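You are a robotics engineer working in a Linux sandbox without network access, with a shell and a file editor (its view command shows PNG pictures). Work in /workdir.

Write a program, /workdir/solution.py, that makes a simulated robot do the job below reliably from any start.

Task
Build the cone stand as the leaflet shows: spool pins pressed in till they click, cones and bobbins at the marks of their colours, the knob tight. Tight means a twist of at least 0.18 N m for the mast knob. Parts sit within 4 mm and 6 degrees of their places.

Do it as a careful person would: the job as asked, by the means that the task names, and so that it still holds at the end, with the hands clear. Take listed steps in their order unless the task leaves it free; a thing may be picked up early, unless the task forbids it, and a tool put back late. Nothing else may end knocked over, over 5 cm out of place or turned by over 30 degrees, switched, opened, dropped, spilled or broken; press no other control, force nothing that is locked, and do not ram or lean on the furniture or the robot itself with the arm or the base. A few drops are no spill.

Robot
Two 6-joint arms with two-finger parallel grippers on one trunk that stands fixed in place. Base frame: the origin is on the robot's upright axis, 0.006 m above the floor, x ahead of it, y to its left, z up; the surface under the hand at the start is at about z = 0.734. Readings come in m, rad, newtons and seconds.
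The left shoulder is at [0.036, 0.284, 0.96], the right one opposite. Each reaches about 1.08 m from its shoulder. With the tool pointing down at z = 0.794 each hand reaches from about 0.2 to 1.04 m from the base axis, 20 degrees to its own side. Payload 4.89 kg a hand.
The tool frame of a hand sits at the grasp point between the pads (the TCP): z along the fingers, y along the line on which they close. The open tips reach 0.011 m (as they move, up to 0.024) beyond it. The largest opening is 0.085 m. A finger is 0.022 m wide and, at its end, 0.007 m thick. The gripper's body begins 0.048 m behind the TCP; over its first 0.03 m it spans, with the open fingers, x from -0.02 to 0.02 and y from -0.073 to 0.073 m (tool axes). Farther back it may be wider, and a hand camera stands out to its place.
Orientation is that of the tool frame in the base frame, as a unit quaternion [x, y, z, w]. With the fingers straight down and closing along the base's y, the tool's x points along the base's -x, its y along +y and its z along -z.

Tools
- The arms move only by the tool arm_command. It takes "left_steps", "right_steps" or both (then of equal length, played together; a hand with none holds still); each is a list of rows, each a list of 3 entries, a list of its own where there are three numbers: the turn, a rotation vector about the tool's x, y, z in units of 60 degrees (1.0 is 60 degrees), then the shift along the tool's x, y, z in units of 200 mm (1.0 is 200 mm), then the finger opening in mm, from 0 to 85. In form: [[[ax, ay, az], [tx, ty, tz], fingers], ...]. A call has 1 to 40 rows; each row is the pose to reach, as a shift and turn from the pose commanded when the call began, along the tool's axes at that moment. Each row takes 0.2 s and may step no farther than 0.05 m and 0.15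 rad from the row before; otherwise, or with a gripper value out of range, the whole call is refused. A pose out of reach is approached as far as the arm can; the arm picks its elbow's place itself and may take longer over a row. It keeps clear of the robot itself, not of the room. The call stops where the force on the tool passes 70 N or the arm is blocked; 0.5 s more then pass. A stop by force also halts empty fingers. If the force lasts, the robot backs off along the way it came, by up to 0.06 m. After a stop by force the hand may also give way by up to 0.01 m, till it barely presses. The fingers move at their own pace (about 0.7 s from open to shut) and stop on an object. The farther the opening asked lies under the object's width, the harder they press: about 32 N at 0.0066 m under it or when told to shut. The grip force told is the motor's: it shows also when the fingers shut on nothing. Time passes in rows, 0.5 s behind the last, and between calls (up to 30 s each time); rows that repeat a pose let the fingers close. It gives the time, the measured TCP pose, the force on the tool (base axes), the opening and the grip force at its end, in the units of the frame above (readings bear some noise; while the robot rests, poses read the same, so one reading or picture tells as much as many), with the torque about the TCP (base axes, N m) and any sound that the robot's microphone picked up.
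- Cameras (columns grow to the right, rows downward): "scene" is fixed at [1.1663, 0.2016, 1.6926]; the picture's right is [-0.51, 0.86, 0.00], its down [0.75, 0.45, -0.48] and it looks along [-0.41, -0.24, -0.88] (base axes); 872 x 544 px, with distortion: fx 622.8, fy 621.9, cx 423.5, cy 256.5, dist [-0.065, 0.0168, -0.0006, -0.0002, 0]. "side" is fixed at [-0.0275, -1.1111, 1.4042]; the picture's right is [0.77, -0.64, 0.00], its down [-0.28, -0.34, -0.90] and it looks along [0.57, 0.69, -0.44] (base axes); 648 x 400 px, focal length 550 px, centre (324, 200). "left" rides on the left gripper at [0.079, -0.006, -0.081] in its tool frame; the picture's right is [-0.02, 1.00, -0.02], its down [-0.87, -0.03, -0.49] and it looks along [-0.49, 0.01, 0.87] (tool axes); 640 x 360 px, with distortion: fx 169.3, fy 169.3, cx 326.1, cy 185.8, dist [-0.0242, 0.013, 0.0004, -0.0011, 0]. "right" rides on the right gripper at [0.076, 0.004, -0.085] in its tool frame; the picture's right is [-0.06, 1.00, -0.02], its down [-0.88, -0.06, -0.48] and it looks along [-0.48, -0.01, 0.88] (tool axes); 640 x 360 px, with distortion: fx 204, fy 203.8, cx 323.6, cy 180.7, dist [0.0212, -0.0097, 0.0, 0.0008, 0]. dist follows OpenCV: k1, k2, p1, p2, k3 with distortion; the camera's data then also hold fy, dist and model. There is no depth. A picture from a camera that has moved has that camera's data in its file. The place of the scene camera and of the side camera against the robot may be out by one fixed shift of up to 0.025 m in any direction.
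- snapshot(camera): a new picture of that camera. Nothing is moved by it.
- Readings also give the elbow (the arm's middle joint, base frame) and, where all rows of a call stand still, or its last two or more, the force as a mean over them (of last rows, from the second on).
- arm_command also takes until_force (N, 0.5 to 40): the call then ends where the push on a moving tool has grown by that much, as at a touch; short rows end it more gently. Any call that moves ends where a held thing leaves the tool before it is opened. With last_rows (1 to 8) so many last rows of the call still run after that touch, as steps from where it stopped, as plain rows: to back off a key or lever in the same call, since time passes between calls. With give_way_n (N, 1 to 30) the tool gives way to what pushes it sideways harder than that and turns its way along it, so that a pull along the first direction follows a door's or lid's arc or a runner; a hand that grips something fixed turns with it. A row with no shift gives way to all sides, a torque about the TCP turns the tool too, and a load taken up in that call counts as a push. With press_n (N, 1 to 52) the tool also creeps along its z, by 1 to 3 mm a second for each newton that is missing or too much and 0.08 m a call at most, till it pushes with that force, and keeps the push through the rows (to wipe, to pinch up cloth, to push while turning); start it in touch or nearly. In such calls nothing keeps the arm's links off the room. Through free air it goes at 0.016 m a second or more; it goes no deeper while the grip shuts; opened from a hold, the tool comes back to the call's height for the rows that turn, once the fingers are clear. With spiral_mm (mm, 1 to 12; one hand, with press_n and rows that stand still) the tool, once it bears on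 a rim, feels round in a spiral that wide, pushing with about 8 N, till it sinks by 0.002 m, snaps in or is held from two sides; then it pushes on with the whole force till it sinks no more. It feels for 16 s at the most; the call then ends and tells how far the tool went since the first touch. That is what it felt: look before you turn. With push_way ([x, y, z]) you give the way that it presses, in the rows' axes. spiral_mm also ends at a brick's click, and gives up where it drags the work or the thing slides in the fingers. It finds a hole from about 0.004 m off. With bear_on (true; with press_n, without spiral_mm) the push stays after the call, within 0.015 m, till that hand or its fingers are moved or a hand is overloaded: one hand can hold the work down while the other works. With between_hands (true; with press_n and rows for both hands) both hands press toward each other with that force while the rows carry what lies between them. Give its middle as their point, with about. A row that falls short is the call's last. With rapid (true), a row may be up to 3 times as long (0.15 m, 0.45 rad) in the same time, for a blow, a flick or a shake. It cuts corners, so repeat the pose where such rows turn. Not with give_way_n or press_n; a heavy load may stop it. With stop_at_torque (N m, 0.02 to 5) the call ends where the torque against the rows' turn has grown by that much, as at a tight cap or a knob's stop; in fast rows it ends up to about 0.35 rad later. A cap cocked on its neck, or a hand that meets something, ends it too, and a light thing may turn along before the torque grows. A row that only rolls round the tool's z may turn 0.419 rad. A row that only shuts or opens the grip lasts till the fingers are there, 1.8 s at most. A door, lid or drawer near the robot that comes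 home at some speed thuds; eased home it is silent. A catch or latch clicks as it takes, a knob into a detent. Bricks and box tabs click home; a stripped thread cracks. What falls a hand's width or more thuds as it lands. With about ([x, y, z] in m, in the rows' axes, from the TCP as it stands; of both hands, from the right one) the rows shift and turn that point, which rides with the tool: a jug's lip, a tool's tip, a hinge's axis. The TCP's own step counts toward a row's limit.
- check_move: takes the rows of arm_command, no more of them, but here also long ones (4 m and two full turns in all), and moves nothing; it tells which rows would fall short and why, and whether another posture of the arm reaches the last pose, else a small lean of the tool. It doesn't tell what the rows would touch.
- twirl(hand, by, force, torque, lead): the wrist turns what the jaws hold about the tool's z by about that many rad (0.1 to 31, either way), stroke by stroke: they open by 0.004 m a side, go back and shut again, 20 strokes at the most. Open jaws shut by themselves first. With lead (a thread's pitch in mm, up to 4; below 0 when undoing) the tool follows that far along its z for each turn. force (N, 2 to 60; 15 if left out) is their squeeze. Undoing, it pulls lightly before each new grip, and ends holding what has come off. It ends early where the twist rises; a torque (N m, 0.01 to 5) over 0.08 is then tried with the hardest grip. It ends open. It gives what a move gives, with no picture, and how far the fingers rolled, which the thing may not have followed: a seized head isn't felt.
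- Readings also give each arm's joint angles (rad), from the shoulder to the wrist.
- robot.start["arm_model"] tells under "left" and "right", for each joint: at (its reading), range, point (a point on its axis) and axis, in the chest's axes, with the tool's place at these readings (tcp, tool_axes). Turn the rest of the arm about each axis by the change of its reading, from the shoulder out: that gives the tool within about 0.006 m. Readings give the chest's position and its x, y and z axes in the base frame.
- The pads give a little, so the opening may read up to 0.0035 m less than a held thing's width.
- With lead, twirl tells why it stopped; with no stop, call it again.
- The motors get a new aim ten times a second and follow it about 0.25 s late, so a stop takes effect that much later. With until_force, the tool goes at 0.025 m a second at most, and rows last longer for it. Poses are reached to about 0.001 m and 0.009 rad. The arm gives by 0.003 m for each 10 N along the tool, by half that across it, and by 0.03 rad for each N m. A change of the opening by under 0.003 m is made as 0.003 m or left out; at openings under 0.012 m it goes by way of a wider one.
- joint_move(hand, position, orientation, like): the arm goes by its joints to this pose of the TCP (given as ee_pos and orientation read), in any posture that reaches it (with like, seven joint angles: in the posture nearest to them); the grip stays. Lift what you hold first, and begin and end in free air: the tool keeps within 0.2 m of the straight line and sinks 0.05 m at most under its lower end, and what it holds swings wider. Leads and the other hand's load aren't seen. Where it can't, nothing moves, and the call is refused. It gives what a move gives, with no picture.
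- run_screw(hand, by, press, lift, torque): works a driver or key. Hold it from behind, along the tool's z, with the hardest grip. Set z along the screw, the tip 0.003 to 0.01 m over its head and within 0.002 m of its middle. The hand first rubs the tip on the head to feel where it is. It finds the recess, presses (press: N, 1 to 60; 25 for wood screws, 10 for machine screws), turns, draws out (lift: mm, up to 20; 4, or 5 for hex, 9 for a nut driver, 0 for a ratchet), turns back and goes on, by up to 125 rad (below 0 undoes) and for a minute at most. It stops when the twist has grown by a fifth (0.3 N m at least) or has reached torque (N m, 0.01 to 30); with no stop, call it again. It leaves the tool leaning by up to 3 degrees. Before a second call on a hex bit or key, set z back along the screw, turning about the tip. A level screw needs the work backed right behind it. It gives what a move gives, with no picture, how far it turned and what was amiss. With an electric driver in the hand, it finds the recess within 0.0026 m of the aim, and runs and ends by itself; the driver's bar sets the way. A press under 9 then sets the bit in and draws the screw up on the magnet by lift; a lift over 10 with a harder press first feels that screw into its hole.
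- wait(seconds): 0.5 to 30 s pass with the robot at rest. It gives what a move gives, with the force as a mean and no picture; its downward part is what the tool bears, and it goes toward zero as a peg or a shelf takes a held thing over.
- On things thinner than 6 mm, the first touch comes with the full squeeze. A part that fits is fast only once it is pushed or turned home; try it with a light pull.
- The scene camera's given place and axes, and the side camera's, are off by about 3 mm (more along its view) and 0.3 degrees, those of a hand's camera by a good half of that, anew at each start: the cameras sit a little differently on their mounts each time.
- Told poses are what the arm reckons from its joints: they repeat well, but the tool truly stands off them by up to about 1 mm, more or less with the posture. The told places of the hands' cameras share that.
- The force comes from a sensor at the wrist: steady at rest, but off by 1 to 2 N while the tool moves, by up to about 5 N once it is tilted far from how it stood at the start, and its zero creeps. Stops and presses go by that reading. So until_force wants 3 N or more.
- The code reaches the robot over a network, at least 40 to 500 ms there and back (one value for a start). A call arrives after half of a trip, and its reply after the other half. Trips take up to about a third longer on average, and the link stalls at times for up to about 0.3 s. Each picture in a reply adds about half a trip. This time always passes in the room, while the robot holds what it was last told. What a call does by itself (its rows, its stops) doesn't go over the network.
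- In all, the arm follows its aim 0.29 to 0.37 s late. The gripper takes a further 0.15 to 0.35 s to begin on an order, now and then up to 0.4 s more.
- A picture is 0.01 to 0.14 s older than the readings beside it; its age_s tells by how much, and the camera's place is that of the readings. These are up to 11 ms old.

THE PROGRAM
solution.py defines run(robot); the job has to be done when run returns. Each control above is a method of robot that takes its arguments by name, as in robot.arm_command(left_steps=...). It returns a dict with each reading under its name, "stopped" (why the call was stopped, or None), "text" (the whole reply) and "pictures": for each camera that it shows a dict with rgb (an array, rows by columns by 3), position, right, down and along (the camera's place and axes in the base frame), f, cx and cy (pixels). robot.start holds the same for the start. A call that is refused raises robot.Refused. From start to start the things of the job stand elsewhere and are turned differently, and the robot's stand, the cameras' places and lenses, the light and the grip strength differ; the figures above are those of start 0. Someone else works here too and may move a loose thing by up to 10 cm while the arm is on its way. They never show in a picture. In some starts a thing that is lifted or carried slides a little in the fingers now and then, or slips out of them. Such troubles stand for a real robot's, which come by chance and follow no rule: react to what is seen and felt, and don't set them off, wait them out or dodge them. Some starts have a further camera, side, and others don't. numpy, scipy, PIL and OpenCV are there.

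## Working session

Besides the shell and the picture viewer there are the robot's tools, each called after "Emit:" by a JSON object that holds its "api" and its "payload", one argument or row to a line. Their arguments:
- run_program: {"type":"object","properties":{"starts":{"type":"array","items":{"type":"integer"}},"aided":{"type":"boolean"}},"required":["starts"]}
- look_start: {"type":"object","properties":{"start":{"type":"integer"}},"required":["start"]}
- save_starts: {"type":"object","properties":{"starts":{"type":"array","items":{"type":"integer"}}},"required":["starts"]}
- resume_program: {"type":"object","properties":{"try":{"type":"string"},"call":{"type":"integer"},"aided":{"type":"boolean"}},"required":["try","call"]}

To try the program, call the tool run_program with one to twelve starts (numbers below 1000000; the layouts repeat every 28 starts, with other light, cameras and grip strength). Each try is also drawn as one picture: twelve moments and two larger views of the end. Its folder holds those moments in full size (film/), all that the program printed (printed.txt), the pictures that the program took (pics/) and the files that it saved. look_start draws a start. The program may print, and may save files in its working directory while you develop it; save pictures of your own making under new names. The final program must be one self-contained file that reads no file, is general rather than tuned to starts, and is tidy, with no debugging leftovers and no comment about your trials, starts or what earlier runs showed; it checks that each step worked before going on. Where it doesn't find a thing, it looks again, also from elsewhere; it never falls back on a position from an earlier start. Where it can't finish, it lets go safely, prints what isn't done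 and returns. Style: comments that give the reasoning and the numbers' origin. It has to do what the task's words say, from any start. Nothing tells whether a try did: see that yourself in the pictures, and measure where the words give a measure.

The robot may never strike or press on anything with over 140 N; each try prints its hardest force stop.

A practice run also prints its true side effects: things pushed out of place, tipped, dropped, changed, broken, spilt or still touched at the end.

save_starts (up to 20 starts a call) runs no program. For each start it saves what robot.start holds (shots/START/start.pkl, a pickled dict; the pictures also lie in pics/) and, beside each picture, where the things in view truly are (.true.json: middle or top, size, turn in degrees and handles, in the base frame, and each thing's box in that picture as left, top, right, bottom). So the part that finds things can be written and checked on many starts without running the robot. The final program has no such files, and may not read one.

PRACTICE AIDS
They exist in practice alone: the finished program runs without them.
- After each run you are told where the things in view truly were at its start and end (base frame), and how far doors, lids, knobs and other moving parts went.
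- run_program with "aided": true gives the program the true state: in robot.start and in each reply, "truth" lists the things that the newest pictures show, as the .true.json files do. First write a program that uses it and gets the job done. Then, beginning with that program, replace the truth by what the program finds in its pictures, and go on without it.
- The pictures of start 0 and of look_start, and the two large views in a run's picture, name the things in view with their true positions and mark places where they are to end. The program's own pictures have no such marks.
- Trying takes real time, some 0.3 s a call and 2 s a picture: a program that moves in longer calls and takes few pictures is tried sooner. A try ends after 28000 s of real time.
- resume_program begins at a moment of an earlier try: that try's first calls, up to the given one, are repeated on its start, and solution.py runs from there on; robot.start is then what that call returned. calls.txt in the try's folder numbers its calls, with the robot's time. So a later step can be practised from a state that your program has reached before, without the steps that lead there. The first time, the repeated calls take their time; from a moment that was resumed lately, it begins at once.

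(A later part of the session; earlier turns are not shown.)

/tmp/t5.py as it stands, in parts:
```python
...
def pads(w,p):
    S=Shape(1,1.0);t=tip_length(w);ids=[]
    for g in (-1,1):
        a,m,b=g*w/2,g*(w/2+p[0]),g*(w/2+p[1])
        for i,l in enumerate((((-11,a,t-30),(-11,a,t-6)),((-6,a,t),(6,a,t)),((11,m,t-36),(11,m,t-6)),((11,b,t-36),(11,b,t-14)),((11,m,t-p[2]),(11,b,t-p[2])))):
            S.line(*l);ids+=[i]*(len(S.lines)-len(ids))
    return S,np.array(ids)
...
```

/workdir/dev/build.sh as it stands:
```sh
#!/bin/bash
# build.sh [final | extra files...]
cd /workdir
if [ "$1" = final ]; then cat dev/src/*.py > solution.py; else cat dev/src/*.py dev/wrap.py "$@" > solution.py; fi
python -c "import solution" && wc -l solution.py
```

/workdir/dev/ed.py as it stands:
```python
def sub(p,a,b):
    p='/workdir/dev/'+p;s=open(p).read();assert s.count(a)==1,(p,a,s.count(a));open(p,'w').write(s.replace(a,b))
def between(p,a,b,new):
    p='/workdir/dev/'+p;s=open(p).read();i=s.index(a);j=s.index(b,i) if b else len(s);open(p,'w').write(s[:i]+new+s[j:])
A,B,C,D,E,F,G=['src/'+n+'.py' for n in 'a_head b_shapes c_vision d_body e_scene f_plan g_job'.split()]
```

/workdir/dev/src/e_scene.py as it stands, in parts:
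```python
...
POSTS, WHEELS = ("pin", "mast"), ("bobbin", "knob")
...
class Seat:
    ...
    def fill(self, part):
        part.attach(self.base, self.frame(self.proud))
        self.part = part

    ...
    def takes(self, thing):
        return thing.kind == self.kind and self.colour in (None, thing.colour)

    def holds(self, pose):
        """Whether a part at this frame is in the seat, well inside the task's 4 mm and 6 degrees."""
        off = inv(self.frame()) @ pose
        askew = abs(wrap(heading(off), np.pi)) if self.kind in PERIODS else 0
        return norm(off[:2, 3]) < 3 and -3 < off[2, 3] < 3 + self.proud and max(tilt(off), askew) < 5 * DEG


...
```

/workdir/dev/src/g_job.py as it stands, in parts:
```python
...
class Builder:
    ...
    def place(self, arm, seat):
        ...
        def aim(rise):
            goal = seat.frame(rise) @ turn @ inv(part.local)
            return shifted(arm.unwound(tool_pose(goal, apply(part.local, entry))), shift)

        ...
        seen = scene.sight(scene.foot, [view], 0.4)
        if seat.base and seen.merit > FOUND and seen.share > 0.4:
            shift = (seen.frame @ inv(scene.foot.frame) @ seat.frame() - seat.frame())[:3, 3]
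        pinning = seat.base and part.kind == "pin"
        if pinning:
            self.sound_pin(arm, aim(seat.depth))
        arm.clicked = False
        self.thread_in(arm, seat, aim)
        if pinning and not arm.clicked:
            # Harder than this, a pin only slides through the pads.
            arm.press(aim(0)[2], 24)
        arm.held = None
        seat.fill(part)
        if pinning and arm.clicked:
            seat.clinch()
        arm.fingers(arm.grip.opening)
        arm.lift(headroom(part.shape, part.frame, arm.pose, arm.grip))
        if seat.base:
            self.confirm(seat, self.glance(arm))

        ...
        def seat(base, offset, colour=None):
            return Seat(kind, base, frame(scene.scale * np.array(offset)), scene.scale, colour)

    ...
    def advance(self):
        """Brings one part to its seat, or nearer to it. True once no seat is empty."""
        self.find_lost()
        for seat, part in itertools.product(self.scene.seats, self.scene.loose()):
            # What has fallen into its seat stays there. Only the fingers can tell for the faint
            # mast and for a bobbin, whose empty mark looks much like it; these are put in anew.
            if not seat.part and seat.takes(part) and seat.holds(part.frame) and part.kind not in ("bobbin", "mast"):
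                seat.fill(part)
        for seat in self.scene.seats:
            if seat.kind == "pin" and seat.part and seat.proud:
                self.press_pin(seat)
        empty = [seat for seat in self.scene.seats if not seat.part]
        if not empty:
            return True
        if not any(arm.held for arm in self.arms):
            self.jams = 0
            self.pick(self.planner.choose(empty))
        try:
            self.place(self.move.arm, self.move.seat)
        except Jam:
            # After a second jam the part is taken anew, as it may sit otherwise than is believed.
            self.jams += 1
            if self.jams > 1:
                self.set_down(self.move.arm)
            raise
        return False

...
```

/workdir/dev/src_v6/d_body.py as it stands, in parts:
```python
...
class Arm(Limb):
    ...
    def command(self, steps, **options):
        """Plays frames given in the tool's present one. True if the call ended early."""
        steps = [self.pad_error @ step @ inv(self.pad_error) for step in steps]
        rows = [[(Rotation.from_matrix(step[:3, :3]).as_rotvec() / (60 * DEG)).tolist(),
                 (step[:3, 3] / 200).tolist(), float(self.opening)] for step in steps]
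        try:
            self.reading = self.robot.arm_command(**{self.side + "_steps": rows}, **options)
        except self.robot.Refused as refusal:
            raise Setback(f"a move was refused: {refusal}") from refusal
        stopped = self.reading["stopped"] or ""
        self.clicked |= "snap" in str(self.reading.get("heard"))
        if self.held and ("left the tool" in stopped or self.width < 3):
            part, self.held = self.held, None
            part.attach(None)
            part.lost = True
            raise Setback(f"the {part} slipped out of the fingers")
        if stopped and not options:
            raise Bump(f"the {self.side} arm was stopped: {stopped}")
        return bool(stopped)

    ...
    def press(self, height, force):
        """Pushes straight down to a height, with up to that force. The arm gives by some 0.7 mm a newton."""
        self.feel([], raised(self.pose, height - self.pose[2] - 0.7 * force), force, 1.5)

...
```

Emit:
{"api": "run_program", "payload": {
  "starts": [166,167,168,169,170,172,173,174,175,176]
}}

```text
start 166: the program ran to its end; ended at 1640 s after 579 calls; force stops 0; side effects: none; picture: runs/019_start166/film.png
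truly, at the start (base frame, m): cone stand foot middle [0.832, 0.035, 0.758], turned -80.0 degrees; cone holder middle [0.764, -0.289, 0.753], turned 104.0 degrees; thread cone middle [0.696, 0.192, 0.786], turned 27.0 degrees; cone holder middle [0.691, 0.023, 0.753], turned -125.0 degrees; thread cone middle [1.003, 0.253, 0.786], turned 147.0 degrees; cone holder middle [0.857, -0.184, 0.753], turned 20.0 degrees; thread cone middle [0.892, 0.242, 0.786], turned 1.0 degrees; cone holder middle [1.058, -0.342, 0.753], turned 62.0 degrees; thread cone middle [0.728, 0.288, 0.786], turned -106.0 degrees; wound bobbin middle [0.639, 0.141, 0.741], turned 32.0 degrees; wound bobbin middle [0.809, 0.286, 0.741], turned -100.0 degrees; guide mast middle [0.916, -0.399, 0.837], turned 91.0 degrees; thread guide bar middle [0.823, 0.534, 0.741], turned 26.0 degrees; spool pin middle [0.944, -0.218, 0.779], turned -157.0 degrees; spool pin middle [0.941, -0.259, 0.779], turned 36.0 degrees; spool pin middle [0.939, -0.3, 0.779], turned 119.0 degrees
truly, at the end (base frame, m): cone stand foot middle [0.832, 0.035, 0.758], turned -80.0 degrees; cone holder middle [0.85, -0.084, 0.784], turned 161.0 degrees; thread cone middle [0.808, 0.151, 0.821], turned -132.0 degrees; cone holder middle [0.837, -0.005, 0.784], turned -94.0 degrees; thread cone middle [0.822, 0.073, 0.821], turned 104.0 degrees; cone holder middle [0.808, 0.152, 0.784], turned -100.0 degrees; thread cone middle [0.836, -0.005, 0.821], turned -19.0 degrees; cone holder middle [0.822, 0.073, 0.784], turned 147.0 degrees; thread cone middle [0.85, -0.084, 0.821], turned 9.0 degrees; wound bobbin middle [0.763, 0.104, 0.756], turned 13.0 degrees; wound bobbin middle [0.791, -0.054, 0.756], turned -150.0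 degrees; guide mast middle [0.886, 0.044, 0.846], turned 99.0 degrees; thread guide bar middle [0.886, 0.044, 0.924], turned 98.0 degrees; spool pin middle [0.823, 0.073, 0.788], turned -144.0 degrees; spool pin middle [0.809, 0.152, 0.788], turned -11.0 degrees; spool pin middle [0.837, -0.005, 0.788], turned 147.0 degrees
Setback: the red cone is not where it was
Setback: the holder is not where it was
Setback: the holder is not where it was
Setback: the holder slipped out of the fingers
Setback: the yellow cone slipped out of the fingers
Setback: the red cone slipped out of the fingers
The cone stand is built.

start 167: the program ran to its end; ended at 1182 s after 470 calls; force stops 0; side effects: none; picture: runs/019_start167/film.png
truly, at the start (base frame, m): cone stand foot middle [0.853, -0.003, 0.768], turned -77.0 degrees; cone holder middle [0.737, -0.257, 0.763], turned -117.0 degrees; thread cone middle [0.782, 0.287, 0.797], turned 178.0 degrees; cone holder middle [0.742, -0.504, 0.763], turned 99.0 degrees; thread cone middle [0.742, 0.197, 0.797], turned -100.0 degrees; cone holder middle [0.981, -0.391, 0.763], turned -99.0 degrees; thread cone middle [0.598, 0.19, 0.797], turned -99.0 degrees; cone holder middle [0.628, -0.085, 0.763], turned 138.0 degrees; thread cone middle [0.907, 0.234, 0.797], turned -94.0 degrees; wound bobbin middle [0.586, -0.002, 0.751], turned -73.0 degrees; wound bobbin middle [0.706, 0.03, 0.751], turned -19.0 degrees; guide mast middle [0.875, -0.387, 0.851], turned 86.0 degrees; thread guide bar middle [0.743, 0.42, 0.757], turned 152.0 degrees; spool pin middle [0.889, -0.209, 0.789], turned -24.0 degrees; spool pin middle [0.886, -0.252, 0.789], turned 172.0 degrees; spool pin middle [0.882, -0.295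, 0.789], turned -61.0 degrees
truly, at the end (base frame, m): cone stand foot middle [0.853, -0.003, 0.768], turned -77.0 degrees; cone holder middle [0.879, -0.125, 0.795], turned -148.0 degrees; thread cone middle [0.821, 0.119, 0.834], turned 133.0 degrees; cone holder middle [0.86, -0.045, 0.795], turned 22.0 degrees; thread cone middle [0.841, 0.037, 0.834], turned -131.0 degrees; cone holder middle [0.822, 0.119, 0.795], turned -120.0 degrees; thread cone middle [0.861, -0.045, 0.834], turned -131.0 degrees; cone holder middle [0.841, 0.038, 0.795], turned 153.0 degrees; thread cone middle [0.879, -0.125, 0.834], turned -125.0 degrees; wound bobbin middle [0.778, 0.065, 0.765], turned -59.0 degrees; wound bobbin middle [0.817, -0.097, 0.765], turned -35.0 degrees; guide mast middle [0.909, 0.011, 0.86], turned 102.0 degrees; thread guide bar middle [0.909, 0.011, 0.942], turned -75.0 degrees; spool pin middle [0.86, -0.044, 0.799], turned 83.0 degrees; spool pin middle [0.822, 0.118, 0.799], turned -80.0 degrees; spool pin middle [0.88, -0.125, 0.799], turned 45.0 degrees
Setback: the holder slipped out of the fingers
The cone stand is built.

start 168: the program ran to its end; ended at 1435 s after 500 calls; force stops 0; side effects: none; picture: runs/019_start168/film.png
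truly, at the start (base frame, m): cone stand foot middle [0.803, -0.164, 0.756], turned -95.0 degrees; cone holder middle [0.779, -0.457, 0.751], turned -19.0 degrees; thread cone middle [0.668, 0.127, 0.783], turned -106.0 degrees; cone holder middle [0.637, -0.622, 0.751], turned 174.0 degrees; thread cone middle [0.927, 0.086, 0.783], turned -22.0 degrees; cone holder middle [0.674, -0.481, 0.751], turned -158.0 degrees; thread cone middle [0.77, 0.043, 0.783], turned 77.0 degrees; cone holder middle [0.588, -0.565, 0.751], turned 91.0 degrees; thread cone middle [0.799, 0.113, 0.783], turned 127.0 degrees; wound bobbin middle [0.638, 0.015, 0.74], turned 163.0 degrees; wound bobbin middle [0.603, -0.369, 0.74], turned 0.0 degrees; guide mast middle [0.855, -0.598, 0.832], turned 98.0 degrees; thread guide bar middle [0.763, 0.262, 0.753], turned 14.0 degrees; spool pin middle [0.86, -0.443, 0.776], turned 105.0 degrees; spool pin middle [0.863, -0.482, 0.776], turned 72.0 degrees; spool pin middle [0.866, -0.521, 0.776], turned 53.0 degrees
truly, at the end (base frame, m): cone stand foot middle [0.803, -0.164, 0.756], turned -95.0 degrees; cone holder middle [0.798, -0.201, 0.781], turned 41.0 degrees; thread cone middle [0.81, -0.05, 0.816], turned -125.0 degrees; cone holder middle [0.81, -0.05, 0.781], turned -99.0 degrees; thread cone middle [0.804, -0.125, 0.816], turned -76.0 degrees; cone holder middle [0.804, -0.125, 0.781], turned -103.0 degrees; thread cone middle [0.798, -0.202, 0.816], turned 73.0 degrees; cone holder middle [0.792, -0.278, 0.781], turned 162.0 degrees; thread cone middle [0.792, -0.277, 0.816], turned 153.0 degrees; wound bobbin middle [0.757, -0.084, 0.754], turned 144.0 degrees; wound bobbin middle [0.745, -0.235, 0.754], turned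 22.0 degrees; guide mast middle [0.856, -0.168, 0.84], turned 84.0 degrees; thread guide bar middle [0.855, -0.168, 0.915], turned 82.0 degrees; spool pin middle [0.81, -0.05, 0.784], turned 21.0 degrees; spool pin middle [0.792, -0.277, 0.784], turned 154.0 degrees; spool pin middle [0.798, -0.201, 0.784], turned 149.0 degrees
Setback: the purple bobbin is not where it was
Setback: the yellow cone slipped out of the fingers
Setback: the yellow cone slipped out of the fingers
Setback: the bar slipped out of the fingers
The cone stand is built.

start 169: the program ran to its end; ended at 1128 s after 472 calls; force stops 0; side effects: none; picture: runs/019_start169/film.png
truly, at the start (base frame, m): cone stand foot middle [0.874, -0.081, 0.758], turned -55.0 degrees; cone holder middle [0.697, -0.258, 0.754], turned -95.0 degrees; thread cone middle [0.943, 0.201, 0.785], turned -90.0 degrees; cone holder middle [0.702, -0.467, 0.754], turned -53.0 degrees; thread cone middle [0.674, 0.129, 0.785], turned -98.0 degrees; cone holder middle [0.659, -0.352, 0.754], turned 13.0 degrees; thread cone middle [0.834, 0.135, 0.785], turned -102.0 degrees; cone holder middle [0.778, -0.337, 0.754], turned -115.0 degrees; thread cone middle [0.838, 0.242, 0.785], turned 95.0 degrees; wound bobbin middle [0.662, -0.032, 0.743], turned 162.0 degrees; wound bobbin middle [0.727, -0.145, 0.743], turned -164.0 degrees; guide mast middle [1.005, -0.484, 0.833], turned 113.0 degrees; thread guide bar middle [0.765, 0.392, 0.743], turned -164.0 degrees; spool pin middle [0.942, -0.335, 0.778], turned -167.0 degrees; spool pin middle [0.957, -0.371, 0.778], turned -52.0 degrees; spool pin middle [0.972, -0.406, 0.778], turned -166.0 degrees
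truly, at the end (base frame, m): cone stand foot middle [0.874, -0.081, 0.758], turned -55.0 degrees; cone holder middle [0.893, -0.113, 0.783], turned -105.0 degrees; thread cone middle [0.807, 0.009, 0.818], turned -97.0 degrees; cone holder middle [0.937, -0.175, 0.783], turned -46.0 degrees; thread cone middle [0.851, -0.051, 0.818], turned -152.0 degrees; cone holder middle [0.807, 0.01, 0.783], turned 3.0 degrees; thread cone middle [0.893, -0.112, 0.818], turned -142.0 degrees; cone holder middle [0.851, -0.051, 0.783], turned -123.0 degrees; thread cone middle [0.936, -0.175, 0.818], turned 131.0 degrees; wound bobbin middle [0.788, -0.05, 0.756], turned 167.0 degrees; wound bobbin middle [0.874, -0.172, 0.756], turned -174.0 degrees; guide mast middle [0.916, -0.051, 0.842], turned 124.0 degrees; thread guide bar middle [0.916, -0.051, 0.915], turned -54.0 degrees; spool pin middle [0.937, -0.175, 0.786], turned -95.0 degrees; spool pin middle [0.894, -0.113, 0.786], turned 20.0 degrees; spool pin middle [0.85, -0.051, 0.786], turned -94.0 degrees
Setback: the red cone is not where it was
The cone stand is built.

start 170: the program ran to its end; ended at 1267 s after 506 calls; force stops 0; side effects: none; picture: runs/019_start170/film.png
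truly, at the start (base frame, m): cone stand foot middle [0.829, 0.042, 0.756], turned -82.0 degrees; cone holder middle [0.774, -0.251, 0.752], turned 58.0 degrees; thread cone middle [0.67, 0.319, 0.782], turned -122.0 degrees; cone holder middle [0.807, -0.35, 0.752], turned -54.0 degrees; thread cone middle [0.92, 0.331, 0.782], turned -60.0 degrees; cone holder middle [0.973, 0.031, 0.752], turned 111.0 degrees; thread cone middle [0.865, 0.242, 0.782], turned 86.0 degrees; cone holder middle [0.677, -0.251, 0.752], turned -43.0 degrees; thread cone middle [0.759, 0.258, 0.782], turned 107.0 degrees; wound bobbin middle [0.702, 0.046, 0.741], turned 44.0 degrees; wound bobbin middle [0.658, 0.148, 0.741], turned 95.0 degrees; guide mast middle [0.917, -0.303, 0.828], turned 100.0 degrees; thread guide bar middle [0.762, 0.513, 0.743], turned -101.0 degrees; spool pin middle [0.89, -0.15, 0.775], turned -65.0 degrees; spool pin middle [0.897, -0.187, 0.775], turned 111.0 degrees; spool pin middle [0.903, -0.223, 0.775], turned -166.0 degrees
truly, at the end (base frame, m): cone stand foot middle [0.829, 0.042, 0.756], turned -82.0 degrees; cone holder middle [0.822, 0.077, 0.78], turned 91.0 degrees; thread cone middle [0.813, 0.15, 0.813], turned -174.0 degrees; cone holder middle [0.832, 0.007, 0.78], turned -1.0 degrees; thread cone middle [0.822, 0.077, 0.813], turned -112.0 degrees; cone holder middle [0.812, 0.15, 0.78], turned 0.0 degrees; thread cone middle [0.831, 0.007, 0.813], turned 64.0 degrees; cone holder middle [0.841, -0.066, 0.78], turned 10.0 degrees; thread cone middle [0.842, -0.066, 0.813], turned -140.0 degrees; wound bobbin middle [0.77, 0.107, 0.754], turned 36.0 degrees; wound bobbin middle [0.789, -0.036, 0.754], turned 86.0 degrees;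 guide mast middle [0.878, 0.049, 0.836], turned 96.0 degrees; thread guide bar middle [0.878, 0.049, 0.907], turned -84.0 degrees; spool pin middle [0.832, 0.006, 0.783], turned 11.0 degrees; spool pin middle [0.821, 0.078, 0.783], turned -147.0 degrees; spool pin middle [0.841, -0.066, 0.783], turned -64.0 degrees
Setback: the purple bobbin is not where it was
Setback: the pin slipped out of the fingers
Setback: the holder slipped out of the fingers
Setback: the cradle is not where it was
The cone stand is built.

start 172: the program ran to its end; ended at 1044 s after 407 calls; force stops 0; side effects: none; picture: runs/019_start172/film.png
truly, at the start (base frame, m): cone stand foot middle [0.81, -0.093, 0.761], turned -81.0 degrees; cone holder middle [0.741, -0.351, 0.757], turned 20.0 degrees; thread cone middle [0.728, 0.173, 0.789], turned -157.0 degrees; cone holder middle [0.759, -0.47, 0.757], turned 39.0 degrees; thread cone middle [0.965, 0.073, 0.789], turned -164.0 degrees; cone holder middle [0.635, -0.121, 0.757], turned -51.0 degrees; thread cone middle [0.86, 0.131, 0.789], turned -46.0 degrees; cone holder middle [0.624, -0.322, 0.757], turned -21.0 degrees; thread cone middle [0.694, 0.102, 0.789], turned -112.0 degrees; wound bobbin middle [0.673, 0.011, 0.745], turned -7.0 degrees; wound bobbin middle [0.641, -0.22, 0.745], turned -95.0 degrees; guide mast middle [0.9, -0.5, 0.839], turned 104.0 degrees; thread guide bar middle [0.78, 0.278, 0.757], turned -166.0 degrees; spool pin middle [0.838, -0.351, 0.782], turned -96.0 degrees; spool pin middle [0.848, -0.39, 0.782], turned -137.0 degrees; spool pin middle [0.858, -0.429, 0.782], turned 142.0 degrees
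truly, at the end (base frame, m): cone stand foot middle [0.81, -0.093, 0.761], turned -81.0 degrees; cone holder middle [0.789, 0.022, 0.787], turned 75.0 degrees; thread cone middle [0.789, 0.022, 0.824], turned 167.0 degrees; cone holder middle [0.814, -0.132, 0.787], turned 110.0 degrees; thread cone middle [0.802, -0.055, 0.824], turned -169.0 degrees; cone holder middle [0.825, -0.209, 0.787], turned -103.0 degrees; thread cone middle [0.815, -0.131, 0.824], turned 7.0 degrees; cone holder middle [0.802, -0.055, 0.787], turned 33.0 degrees; thread cone middle [0.825, -0.209, 0.824], turned 167.0 degrees; wound bobbin middle [0.745, -0.024, 0.759], turned -13.0 degrees; wound bobbin middle [0.768, -0.179, 0.759], turned -81.0 degrees; guide mast middle [0.863, -0.085, 0.848], turned 98.0 degrees; thread guide bar middle [0.863, -0.085, 0.925], turned -84.0 degrees; spool pin middle [0.825, -0.21, 0.791], turned 167.0 degrees; spool pin middle [0.814, -0.132, 0.791], turned -53.0 degrees; spool pin middle [0.802, -0.055, 0.791], turned -119.0 degrees
Setback: the purple bobbin is not where it was
The cone stand is built.

start 173: the program ran to its end; ended at 1190 s after 472 calls; force stops 0; side effects: none; picture: runs/019_start173/film.png
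truly, at the start (base frame, m): cone stand foot middle [0.831, -0.01, 0.764], turned -108.0 degrees; cone holder middle [0.683, -0.166, 0.759], turned -79.0 degrees; thread cone middle [0.77, 0.2, 0.791], turned 150.0 degrees; cone holder middle [0.991, -0.264, 0.759], turned -22.0 degrees; thread cone middle [0.898, 0.273, 0.791], turned -81.0 degrees; cone holder middle [0.979, -0.095, 0.759], turned -114.0 degrees; thread cone middle [0.672, 0.259, 0.791], turned -79.0 degrees; cone holder middle [0.712, -0.304, 0.759], turned 128.0 degrees; thread cone middle [0.827, 0.281, 0.791], turned -72.0 degrees; wound bobbin middle [0.703, 0.002, 0.748], turned 53.0 degrees; wound bobbin middle [0.701, 0.046, 0.748], turned 16.0 degrees; guide mast middle [0.794, -0.376, 0.839], turned 38.0 degrees; thread guide bar middle [0.905, 0.436, 0.75], turned -16.0 degrees; spool pin middle [0.92, -0.277, 0.783], turned 153.0 degrees; spool pin middle [0.89, -0.301, 0.783], turned -121.0 degrees; spool pin middle [0.86, -0.324, 0.783], turned -128.0 degrees
truly, at the end (base frame, m): cone stand foot middle [0.831, -0.01, 0.764], turned -108.0 degrees; cone holder middle [0.841, 0.026, 0.788], turned -22.0 degrees; thread cone middle [0.865, 0.097, 0.823], turned -168.0 degrees; cone holder middle [0.793, -0.117, 0.788], turned -25.0 degrees; thread cone middle [0.841, 0.026, 0.823], turned -98.0 degrees; cone holder middle [0.817, -0.045, 0.788], turned -86.0 degrees; thread cone middle [0.817, -0.045, 0.823], turned 23.0 degrees; cone holder middle [0.865, 0.097, 0.788], turned -40.0 degrees; thread cone middle [0.793, -0.117, 0.823], turned 29.0 degrees; wound bobbin middle [0.805, 0.078, 0.762], turned 50.0 degrees; wound bobbin middle [0.758, -0.065, 0.762], turned 43.0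 degrees; guide mast middle [0.88, -0.026, 0.847], turned -110.0 degrees; thread guide bar middle [0.88, -0.026, 0.921], turned 71.0 degrees; spool pin middle [0.794, -0.116, 0.792], turned 157.0 degrees; spool pin middle [0.865, 0.098, 0.792], turned -87.0 degrees; spool pin middle [0.817, -0.045, 0.792], turned -110.0 degrees
The cone stand is built.

start 174: the program ran to its end; ended at 1214 s after 462 calls; force stops 0; side effects: none; picture: runs/019_start174/film.png
truly, at the start (base frame, m): cone stand foot middle [0.82, -0.218, 0.764], turned -102.0 degrees; cone holder middle [0.666, -0.197, 0.759], turned 15.0 degrees; thread cone middle [0.874, 0.066, 0.793], turned -147.0 degrees; cone holder middle [0.768, -0.605, 0.759], turned 85.0 degrees; thread cone middle [0.672, -0.028, 0.793], turned 157.0 degrees; cone holder middle [0.866, -0.45, 0.759], turned -120.0 degrees; thread cone middle [0.668, 0.065, 0.793], turned 69.0 degrees; cone holder middle [1.03, -0.552, 0.759], turned -155.0 degrees; thread cone middle [0.764, 0.1, 0.793], turned -75.0 degrees; wound bobbin middle [0.609, -0.015, 0.747], turned 82.0 degrees; wound bobbin middle [0.599, -0.065, 0.747], turned -2.0 degrees; guide mast middle [0.947, -0.562, 0.844], turned 80.0 degrees; thread guide bar middle [0.88, 0.298, 0.747], turned 161.0 degrees; spool pin middle [0.976, -0.392, 0.785], turned -179.0 degrees; spool pin middle [0.969, -0.433, 0.785], turned 130.0 degrees; spool pin middle [0.962, -0.473, 0.785], turned 92.0 degrees
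truly, at the end (base frame, m): cone stand foot middle [0.82, -0.218, 0.764], turned -102.0 degrees; cone holder middle [0.826, -0.178, 0.79], turned 18.0 degrees; thread cone middle [0.843, -0.101, 0.828], turned -97.0 degrees; cone holder middle [0.809, -0.257, 0.79], turned 133.0 degrees; thread cone middle [0.826, -0.178, 0.828], turned 175.0 degrees; cone holder middle [0.792, -0.336, 0.79], turned -74.0 degrees; thread cone middle [0.809, -0.257, 0.828], turned 72.0 degrees; cone holder middle [0.843, -0.1, 0.79], turned -169.0 degrees; thread cone middle [0.792, -0.336, 0.828], turned -102.0 degrees; wound bobbin middle [0.782, -0.128, 0.761], turned 85.0 degrees; wound bobbin middle [0.748, -0.285, 0.761], turned -30.0 degrees; guide mast middle [0.874, -0.23, 0.853], turned 76.0 degrees; thread guide bar middle [0.873, -0.23, 0.932], turned -105.0 degrees; spool pin middle [0.826, -0.178, 0.794], turned 178.0 degrees; spool pin middle [0.791, -0.336, 0.794], turned -127.0 degrees; spool pin middle [0.843, -0.099, 0.794], turned 134.0 degrees
Setback: the pin slipped out of the fingers
Setback: the pin slipped out of the fingers
Setback: the right arm was stopped: stopped in row 3 (right hand): the held thing left the tool; the commanded pose is now the measured one
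The cone stand is built.

start 175: the program ran to its end; ended at 1396 s after 523 calls; force stops 0; side effects: none; picture: runs/019_start175/film.png
truly, at the start (base frame, m): cone stand foot middle [0.811, 0.034, 0.752], turned -91.0 degrees; cone holder middle [0.679, 0.222, 0.748], turned -35.0 degrees; thread cone middle [0.624, 0.333, 0.778], turned 21.0 degrees; cone holder middle [0.707, -0.151, 0.748], turned 129.0 degrees; thread cone middle [0.704, 0.314, 0.778], turned -1.0 degrees; cone holder middle [0.783, -0.203, 0.748], turned -48.0 degrees; thread cone middle [0.812, 0.342, 0.778], turned -51.0 degrees; cone holder middle [0.714, -0.281, 0.748], turned 95.0 degrees; thread cone middle [0.906, 0.305, 0.778], turned -87.0 degrees; wound bobbin middle [0.58, 0.212, 0.737], turned -146.0 degrees; wound bobbin middle [0.652, 0.075, 0.737], turned 26.0 degrees; guide mast middle [0.996, -0.341, 0.824], turned 132.0 degrees; thread guide bar middle [0.81, 0.454, 0.745], turned 175.0 degrees; spool pin middle [0.892, -0.226, 0.771], turned -11.0 degrees; spool pin middle [0.917, -0.253, 0.771], turned 139.0 degrees; spool pin middle [0.942, -0.281, 0.771], turned -8.0 degrees
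truly, at the end (base frame, m): cone stand foot middle [0.811, 0.034, 0.752], turned -91.0 degrees; cone holder middle [0.809, 0.07, 0.776], turned -112.0 degrees; thread cone middle [0.811, 0.143, 0.81], turned 7.0 degrees; cone holder middle [0.811, 0.143, 0.776], turned 115.0 degrees; thread cone middle [0.809, 0.07, 0.81], turned -62.0 degrees; cone holder middle [0.808, -0.003, 0.776], turned -5.0 degrees; thread cone middle [0.808, -0.002, 0.81], turned -113.0 degrees; cone holder middle [0.806, -0.076, 0.776], turned 140.0 degrees; thread cone middle [0.805, -0.075, 0.81], turned -148.0 degrees; wound bobbin middle [0.762, 0.107, 0.75], turned -162.0 degrees; wound bobbin middle [0.759, -0.038, 0.75], turned 13.0 degrees; guide mast middle [0.861, 0.032, 0.833], turned 87.0 degrees; thread guide bar middle [0.861, 0.032, 0.904], turned -96.0 degrees; spool pin middle [0.812, 0.143, 0.779], turned 74.0 degrees; spool pin middle [0.808, -0.003, 0.779], turned 167.0 degrees; spool pin middle [0.806, -0.075, 0.779], turned 58.0 degrees
Setback: the pin slipped out of the fingers
Setback: the pin slipped out of the fingers
Setback: the red cone slipped out of the fingers
Setback: the mast is not where it was
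The cone stand is built.

start 176: the program ran to its end; ended at 1178 s after 466 calls; force stops 0; side effects: none; picture: runs/019_start176/film.png
truly, at the start (base frame, m): cone stand foot middle [0.876, -0.181, 0.756], turned -100.0 degrees; cone holder middle [0.666, -0.275, 0.751], turned 128.0 degrees; thread cone middle [0.704, 0.147, 0.784], turned 60.0 degrees; cone holder middle [0.706, -0.432, 0.751], turned -80.0 degrees; thread cone middle [0.96, 0.049, 0.784], turned -103.0 degrees; cone holder middle [1.018, -0.162, 0.751], turned 173.0 degrees; thread cone middle [0.823, 0.147, 0.784], turned 70.0 degrees; cone holder middle [0.952, -0.399, 0.751], turned -72.0 degrees; thread cone middle [0.835, 0.03, 0.784], turned -96.0 degrees; wound bobbin middle [0.68, -0.011, 0.74], turned -72.0 degrees; wound bobbin middle [0.783, -0.116, 0.74], turned -30.0 degrees; guide mast middle [0.805, -0.591, 0.834], turned 83.0 degrees; thread guide bar middle [0.767, -0.021, 0.74], turned 85.0 degrees; spool pin middle [0.825, -0.425, 0.777], turned -165.0 degrees; spool pin middle [0.82, -0.465, 0.777], turned 5.0 degrees; spool pin middle [0.815, -0.504, 0.777], turned -76.0 degrees
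truly, at the end (base frame, m): cone stand foot middle [0.876, -0.181, 0.756], turned -100.0 degrees; cone holder middle [0.895, -0.065, 0.782], turned 163.0 degrees; thread cone middle [0.896, -0.066, 0.818], turned 50.0 degrees; cone holder middle [0.853, -0.296, 0.782], turned -30.0 degrees; thread cone middle [0.881, -0.142, 0.818], turned -38.0 degrees; cone holder middle [0.881, -0.142, 0.782], turned -122.0 degrees; thread cone middle [0.866, -0.219, 0.818], turned 135.0 degrees; cone holder middle [0.866, -0.219, 0.782], turned -39.0 degrees; thread cone middle [0.854, -0.297, 0.818], turned -60.0 degrees; wound bobbin middle [0.837, -0.095, 0.754], turned -96.0 degrees; wound bobbin middle [0.808, -0.248, 0.754], turned -25.0 degrees; guide mast middle [0.929, -0.191, 0.843], turned 78.0 degrees; thread guide bar middle [0.929, -0.191, 0.92], turned -100.0 degrees; spool pin middle [0.895, -0.065, 0.786], turned -150.0 degrees; spool pin middle [0.852, -0.296, 0.786], turned -74.0 degrees; spool pin middle [0.881, -0.142, 0.786], turned 26.0 degrees
Setback: the pin slipped out of the fingers
Setback: the pin slipped out of the fingers
The cone stand is built.
```

```bash
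cd /workdir; for s in 166 167 168 170 174 175 176; do echo == $s; dev/lg 019_start$s | grep -v -e refresh -e cmd -e confirm -e 'grip \[.*s0'| sed 's/  */ /g; s/ cpu [0-9]*//' | grep -B2 -A1 -e slipped -e 'was stopped' | grep -v '^--' | cut -c1-125; done
```

```text
== 166
[248 721s] THREAD holder calls 1 gap 1.3
[251 724s] MOVE right holder cost 1.9 yaw -0 lean 24 grip [-5. 0. 35.] -> pin [822. 73. 765.]
[257 740s] SETBACK the holder slipped out of the fingers
[282 792s] things holder [1057. -339. 734.];
[319 914s] MOVE left yellow cone cost 0.6 yaw -0 lean 18 grip [-4. 0. 87.] -> pin [822. 73. 769.]
[324 929s] picked w 46.5 of 46.7 merit 1.01 
[325 931s] SETBACK the yellow cone slipped out of the fingers
[348 977s] things yellow cone [973. 224. 734.];
[361 1041s] MOVE left red cone cost 0.0 yaw -0 lean 0 grip [ 0. 0. 85.] -> pin [808. 152. 769.]
[366 1053s] picked w 46.9 of 46.7 merit 1.00 
[367 1056s] SETBACK the red cone slipped out of the fingers
[389 1099s] things red cone [717. 207. 764.];
== 167
[181 466s] MOVE right holder cost 1.2 yaw -31 lean 12 grip [-3. 0. 39.] -> pin [822. 119. 776.]
[189 487s] picked w 33.5 of 34.6 merit 0.87 
[190 489s] SETBACK the holder slipped out of the fingers
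[214 538s] things holder [ 998. -386. 744.];
== 168
[213 611s] THREAD cone calls 1 gap -0.2
[216 614s] MOVE left yellow cone cost 0.6 yaw -15 lean 12 grip [-2. 0. 92.] -> pin [ 804. -125. 767.]
[223 639s] SETBACK the yellow cone slipped out of the fingers
[246 688s] things yellow cone [926. 87. 733.];
[246 688s] MOVE left yellow cone cost 0.6 yaw -15 lean 12 grip [-2. 0. 92.] -> pin [ 804. -125. 767.]
[253 738s] picked w 43.7 of 43.3 merit 0.91 
[254 740s] SETBACK the yellow cone slipped out of the fingers
[276 787s] things yellow cone [906. 54. 733.];
[354 1014s] MOVE right bar cost 1.2 yaw 194 lean -24 grip [ 6. 0. 28.] -> mast [ 855. -168. 908.]
[360 1032s] picked w 19.2 of 19.0 merit 0.77 
[361 1034s] SETBACK the bar slipped out of the fingers
[385 1090s] things bar [772. 212. 741.];
== 170
[102 262s] MOVE right pin cost 0.2 yaw -80 lean 6 grip [-1. 0. 67.] -> foot [822. 78. 748.]
[110 286s] picked w 7.3 of 7.2 merit 0.99 
[111 289s] SETBACK the pin slipped out of the fingers
[136 337s] things pin [843. 10. 760.];
[196 509s] MOVE right holder cost 0.0 yaw -0 lean 0 grip [ 0. 0. 32.] -> pin [841. -66. 763.]
[203 527s] picked w 31.1 of 31.0 merit 0.89 
[204 530s] SETBACK the holder slipped out of the fingers
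[228 578s] things holder [ 823. -118. 744.];
== 174
[79 215s] MOVE right pin cost 0.4 yaw -10 lean 6 grip [-1. 0. 72.] -> foot [ 791. -336. 754.]
[84 230s] picked w 8.4 of 8.0 merit 0.91 
[85 232s] SETBACK the pin slipped out of the fingers
[109 278s] things pin [ 751. -442. 744.];
[118 324s] SOUND [-0.9 0. 0.75]
[119 329s] THREAD pin calls 1 gap 5.4
[120 333s] SETBACK the pin slipped out of the fingers
[121 334s] SETBACK the right arm was stopped: stopped in row 3 (right hand): the held thing left the tool; the commanded pose
[144 381s] things pin [ 790. -332. 754.];
== 175
[89 239s] MOVE right pin cost 0.1 yaw -48 lean 6 grip [-1. 0. 67.] -> foot [808. -3. 744.]
[94 253s] picked w 7.2 of 7.3 merit 0.94 
[95 255s] SETBACK the pin slipped out of the fingers
[120 304s] things pin [ 852. -139. 748.];
[120 304s] MOVE right pin cost 1.2 yaw -74 lean -48 grip [-22. 0. 66.] -> foot [808. -3. 744.]
[125 345s] SETBACK the pin slipped out of the fingers
[149 395s] things pin [836. -75. 748.];
[242 658s] THREAD holder calls 1 gap 0.2
[245 661s] MOVE left red cone cost 0.0 yaw -0 lean 0 grip [ 0. 0. 80.] -> pin [812. 142. 763.]
[253 684s] SETBACK the red cone slipped out of the fingers
[276 725s] things red cone [624. 333. 731.];
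== 176
[74 197s] MOVE right pin cost 0.2 yaw -97 lean 6 grip [-1. 0. 70.] -> foot [895. -65. 748.]
[79 213s] picked w 8.1 of 7.8 merit 1.03 
[80 216s] SETBACK the pin slipped out of the fingers
[104 263s] things pin [ 932. -120. 752.];
[104 263s] MOVE right pin cost 5.4 yaw 74 lean 8 grip [-23. 0. 67.] -> None [704. -66. 738.]
[109 303s] SETBACK the pin slipped out of the fingers
[133 351s] things pin [ 906. -190. 752.];
```

```bash
cd /workdir; cat > /tmp/a.py <<'E'
import pickle,numpy as np
for s,a,b in ((174,110,123),(175,121,126),(176,105,110),(176,134,150)):
    R=pickle.load(open(f'/workdir/runs/019_start{s}/rec.pkl','rb'));print('==',s,'table',list(R['states'].values())[0]['scene']['table'].round(1))
    for n,name,kw,o in R['rec'][a-1:b]:
        if name=='snapshot': continue
        sd='left' if 'left_steps' in kw else 'right'
        print(n,sd[0],len(kw[sd+'_steps']),kw[sd+'_steps'][-1][2],kw.get('until_force',''),o[sd+'_ee_pos'],o[sd+'_force'],o[sd+'_gripper_width'],o[sd+'_grasp_force'],(o['stopped'] or '')[:75].replace('(right hand)',''),o.get('heard') or '')
E
python /tmp/a.py 2>&1 | grep -v Deprec; dev/sec 019_start174 109 160 130 | grep -v 'grip \[.*s0'
```

```text
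  R=pickle.load(open(f'/workdir/runs/019_start{s}/rec.pkl','rb'));print('==',s,'table',list(R['states'].values())[0]['scene']['table'].round(1))
== 174 table 740.0
110 r 18 22.0  [0.7488, -0.4423, 0.7999] [-0.6, 0.3, 0.3] 0.0224 0.0  
112 r 5 22.0 7 [0.7475, -0.4403, 0.7685] [-0.6, 0.3, 0.5] 0.0224 0.1  
113 r 2 0.0  [0.7476, -0.4403, 0.7685] [-0.2, 0.3, 0.3] 0.008 31.2  
114 r 3 0.0  [0.7477, -0.4404, 0.7984] [-0.6, -0.1, -0.6] 0.008 30.8  
115 r 20 0.0  [0.7989, -0.3597, 0.8757] [1.3, -1.3, -0.8] 0.008 30.9  
117 r 24 0.0 5 [0.7877, -0.3602, 0.8523] [1.5, -1.2, 0.9] 0.008 31.2 stopped in row 17 : the force on the tool changed by as much as 
118 r 2 0.0  [0.7873, -0.3599, 0.858] [1.6, -1.1, -0.8] 0.008 30.2  
119 r 30 0.0 5 [0.7982, -0.3592, 0.8412] [1.7, -1.1, -0.4] 0.008 31.0 stopped in row 20 : the force on the tool changed by as much as 
120 r 15 0.0 24 [0.7989, -0.3603, 0.8202] [3.1, -3.8, 2.2] 0.0 20.4  snap
121 r 18 0.0  [0.7988, -0.3593, 0.8792] [1.8, -1.2, -0.6] 0.0 25.0 stopped in row 3 : the held thing left the tool; the commanded  
122 r 16 0.0  [0.8464, -0.331, 0.9259] [0.1, -0.5, 0.0] 0.0 25.2  
123 r 2 85.0  [0.8463, -0.3308, 0.9261] [0.4, -0.6, -0.1] 0.0847 0.0  
== 175 table 731.1
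121 r 21 22.0  [0.851, -0.1372, 0.7993] [0.7, -2.6, -1.7] 0.0216 0.0  
123 r 5 22.0 7 [0.8504, -0.1367, 0.7698] [0.9, -2.5, -1.7] 0.0216 0.1  
124 r 2 0.0  [0.8504, -0.1367, 0.7698] [1.0, -2.3, -1.6] 0.0076 24.6  
125 r 3 0.0  [0.8504, -0.1366, 0.7995] [0.8, -2.3, -2.5] 0.0 20.5 stopped in row 3 : the held thing left the tool; the commanded  
126 r 20 0.0  [0.823, -0.1172, 0.9173] [-0.4, -0.7, 0.2] 0.0 19.7  
== 176 table 733.7
105 r 20 22.0  [0.9293, -0.1284, 0.8043] [-0.1, 0.2, 0.4] 0.0216 0.1  
107 r 5 22.0 7 [0.931, -0.1289, 0.7749] [-0.3, -0.3, 0.3] 0.0216 0.0  
108 r 2 0.0  [0.9307, -0.1288, 0.775] [-1.9, 0.2, 0.6] 0.0081 25.7  
109 r 3 0.0  [0.9304, -0.129, 0.8058] [-0.6, -0.1, 0.1] 0.0 21.5 stopped in row 3 : the held thing left the tool; the commanded  
110 r 15 0.0  [0.8444, -0.1864, 0.9237] [0.3, 0.6, 0.1] 0.0 20.9  
== 176 table 733.7
134 r 20 22.0  [0.9298, -0.1275, 0.8032] [-0.7, -0.3, 0.2] 0.0224 0.1  
136 r 5 22.0 7 [0.9276, -0.1252, 0.7748] [-0.2, 0.0, 0.5] 0.0224 0.0  
137 r 2 0.0  [0.9276, -0.1252, 0.7745] [-0.1, 0.2, 0.1] 0.0081 26.1  
138 r 3 0.0  [0.9279, -0.1254, 0.8052] [-0.5, -0.4, -0.1] 0.0081 26.1  
139 r 16 0.0  [0.6956, -0.0679, 0.7833] [-0.5, -0.2, -0.4] 0.0081 25.8  
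141 r 16 0.0 5 [0.6964, -0.0668, 0.7604] [0.1, 0.1, -0.2] 0.0081 25.7 stopped in row 11 : the force on the tool changed by as much as 
142 r 2 22.0  [0.6964, -0.0669, 0.7604] [0.0, -0.1, -0.3] 0.0221 0.1  
143 r 3 22.0  [0.6964, -0.0669, 0.7906] [-0.2, 0.0, -0.5] 0.0221 0.1  
144 r 18 22.0  [0.6981, -0.0658, 0.7915] [0.6, 1.2, 0.8] 0.0221 0.1  
146 r 5 22.0 7 [0.6975, -0.0673, 0.7601] [0.4, 1.5, 0.6] 0.0221 0.2  
147 r 2 0.0  [0.6976, -0.0673, 0.7602] [0.2, 1.3, 0.9] 0.0081 25.9  
148 r 3 0.0  [0.6979, -0.0671, 0.7909] [0.1, 1.4, 0.4] 0.0081 25.4  
149 r 20 0.0  [0.8739, -0.0737, 0.8564] [-1.3, -1.1, -1.0] 0.0081 25.7  
[109 278s] things pin [ 751. -442. 744.];
[109 278s] MOVE right pin cost 1.2 yaw -13 lean 40 grip [-23. -0. 80.] -> foot [ 791. -336. 754.]
[114 313s] picked w 8.0 of 8.0 merit 0.74 
[118 324s] SOUND [-0.9 0. 0.75]
[119 329s] THREAD pin calls 1 gap 5.4
[120 333s] SETBACK the pin slipped out of the fingers
[121 334s] SETBACK the right arm was stopped: stopped in row 3 (right hand): the held thing left the tool; the commanded pose is n
[144 381s] things pin [ 790. -332. 754.];
[144 381s] MOVE right pin cost 1.5 yaw -0 lean 0 grip [ 0. 0. 71.] -> foot [ 791. -336. 754.]
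[149 417s] picked w 8.4 of 8.0 merit 0.50 
[153 426s] SOUND [-0. -0. 0.11]
[154 431s] THREAD pin calls 1 gap 5.2
[158 438s] confirm pin m0.69 sh0.80 [ 0.1 -0.5 0.87] t0.3 
[158 438s] MOVE right pin cost 0.3 yaw 5 lean 12 grip [-3. 0. 72.] -> foot [ 825. -179. 754.]
```

```bash
cd /workdir; cat > /tmp/e.py <<'E'
exec(open('/workdir/dev/ed.py').read())
sub(G,'''        if pinning and not arm.clicked:
            # Harder than this, a pin only slides through the pads.
            arm.press(aim(0)[2], 24)
        arm.held = None
        seat.fill(part)
''','''        # From here on the seat keeps the part, even if the pads lose it.
        arm.held = None
        if pinning and not arm.clicked:
            # Harder than this, a pin only slides through the pads.
            arm.press(aim(0)[2], 24)
        seat.fill(part)
''')
sub(G,'''            # What has fallen into its seat stays there. Only the fingers can tell for the faint
            # mast and for a bobbin, whose empty mark looks much like it; these are put in anew.
            if not seat.part and seat.takes(part) and seat.holds(part.frame) and part.kind not in ("bobbin", "mast"):
''','''            # What has fallen into its seat stays there. Only the fingers can tell for the faint pins and
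            # mast, and for a bobbin, whose empty mark looks much like it; these are put in anew.
            if not seat.part and seat.takes(part) and seat.holds(part.frame) and part.kind not in ("bobbin", *POSTS):
''')
sub(D,'''        if self.held and ("left the tool" in stopped or self.width < 3):
''','''        emptied = "left the tool" in stopped
        if self.held and (emptied or self.width < 3):
''')
sub(D,'''        if stopped and not options:
''','''        if stopped and not (options or emptied):
''')
E
python /tmp/e.py; dev/build.sh; dev/lg 019_start174 | sed -n '/^\[144/,/^\[158/p' | grep cmd | cut -c1-110
```

```text
2303 solution.py
[147 414s]   cmd {'uf': 7} -  z 0.8255 F [0.2, 0.5, 0.2] Tz 0.02 w 0.0224
[149 417s]   cmd {} - pop z 0.8809 F [0.4, 0.3, -0.4] Tz 0.01 w 0.0084
[152 425s]   cmd {'uf': 5} TOUCH  z 0.842 F [0.1, -0.1, 1.3] Tz 0.03 w 0.0084
[154 431s]   cmd {'uf': 5} TOUCH  z 0.8307 F [0.6, 0.3, 0.0] Tz 0.01 w 0.0084
[155 435s]   cmd {'uf': 24} TOUCH snap z 0.8246 F [1.8, 1.2, 0.9] Tz 0.02 w 0.0084
```

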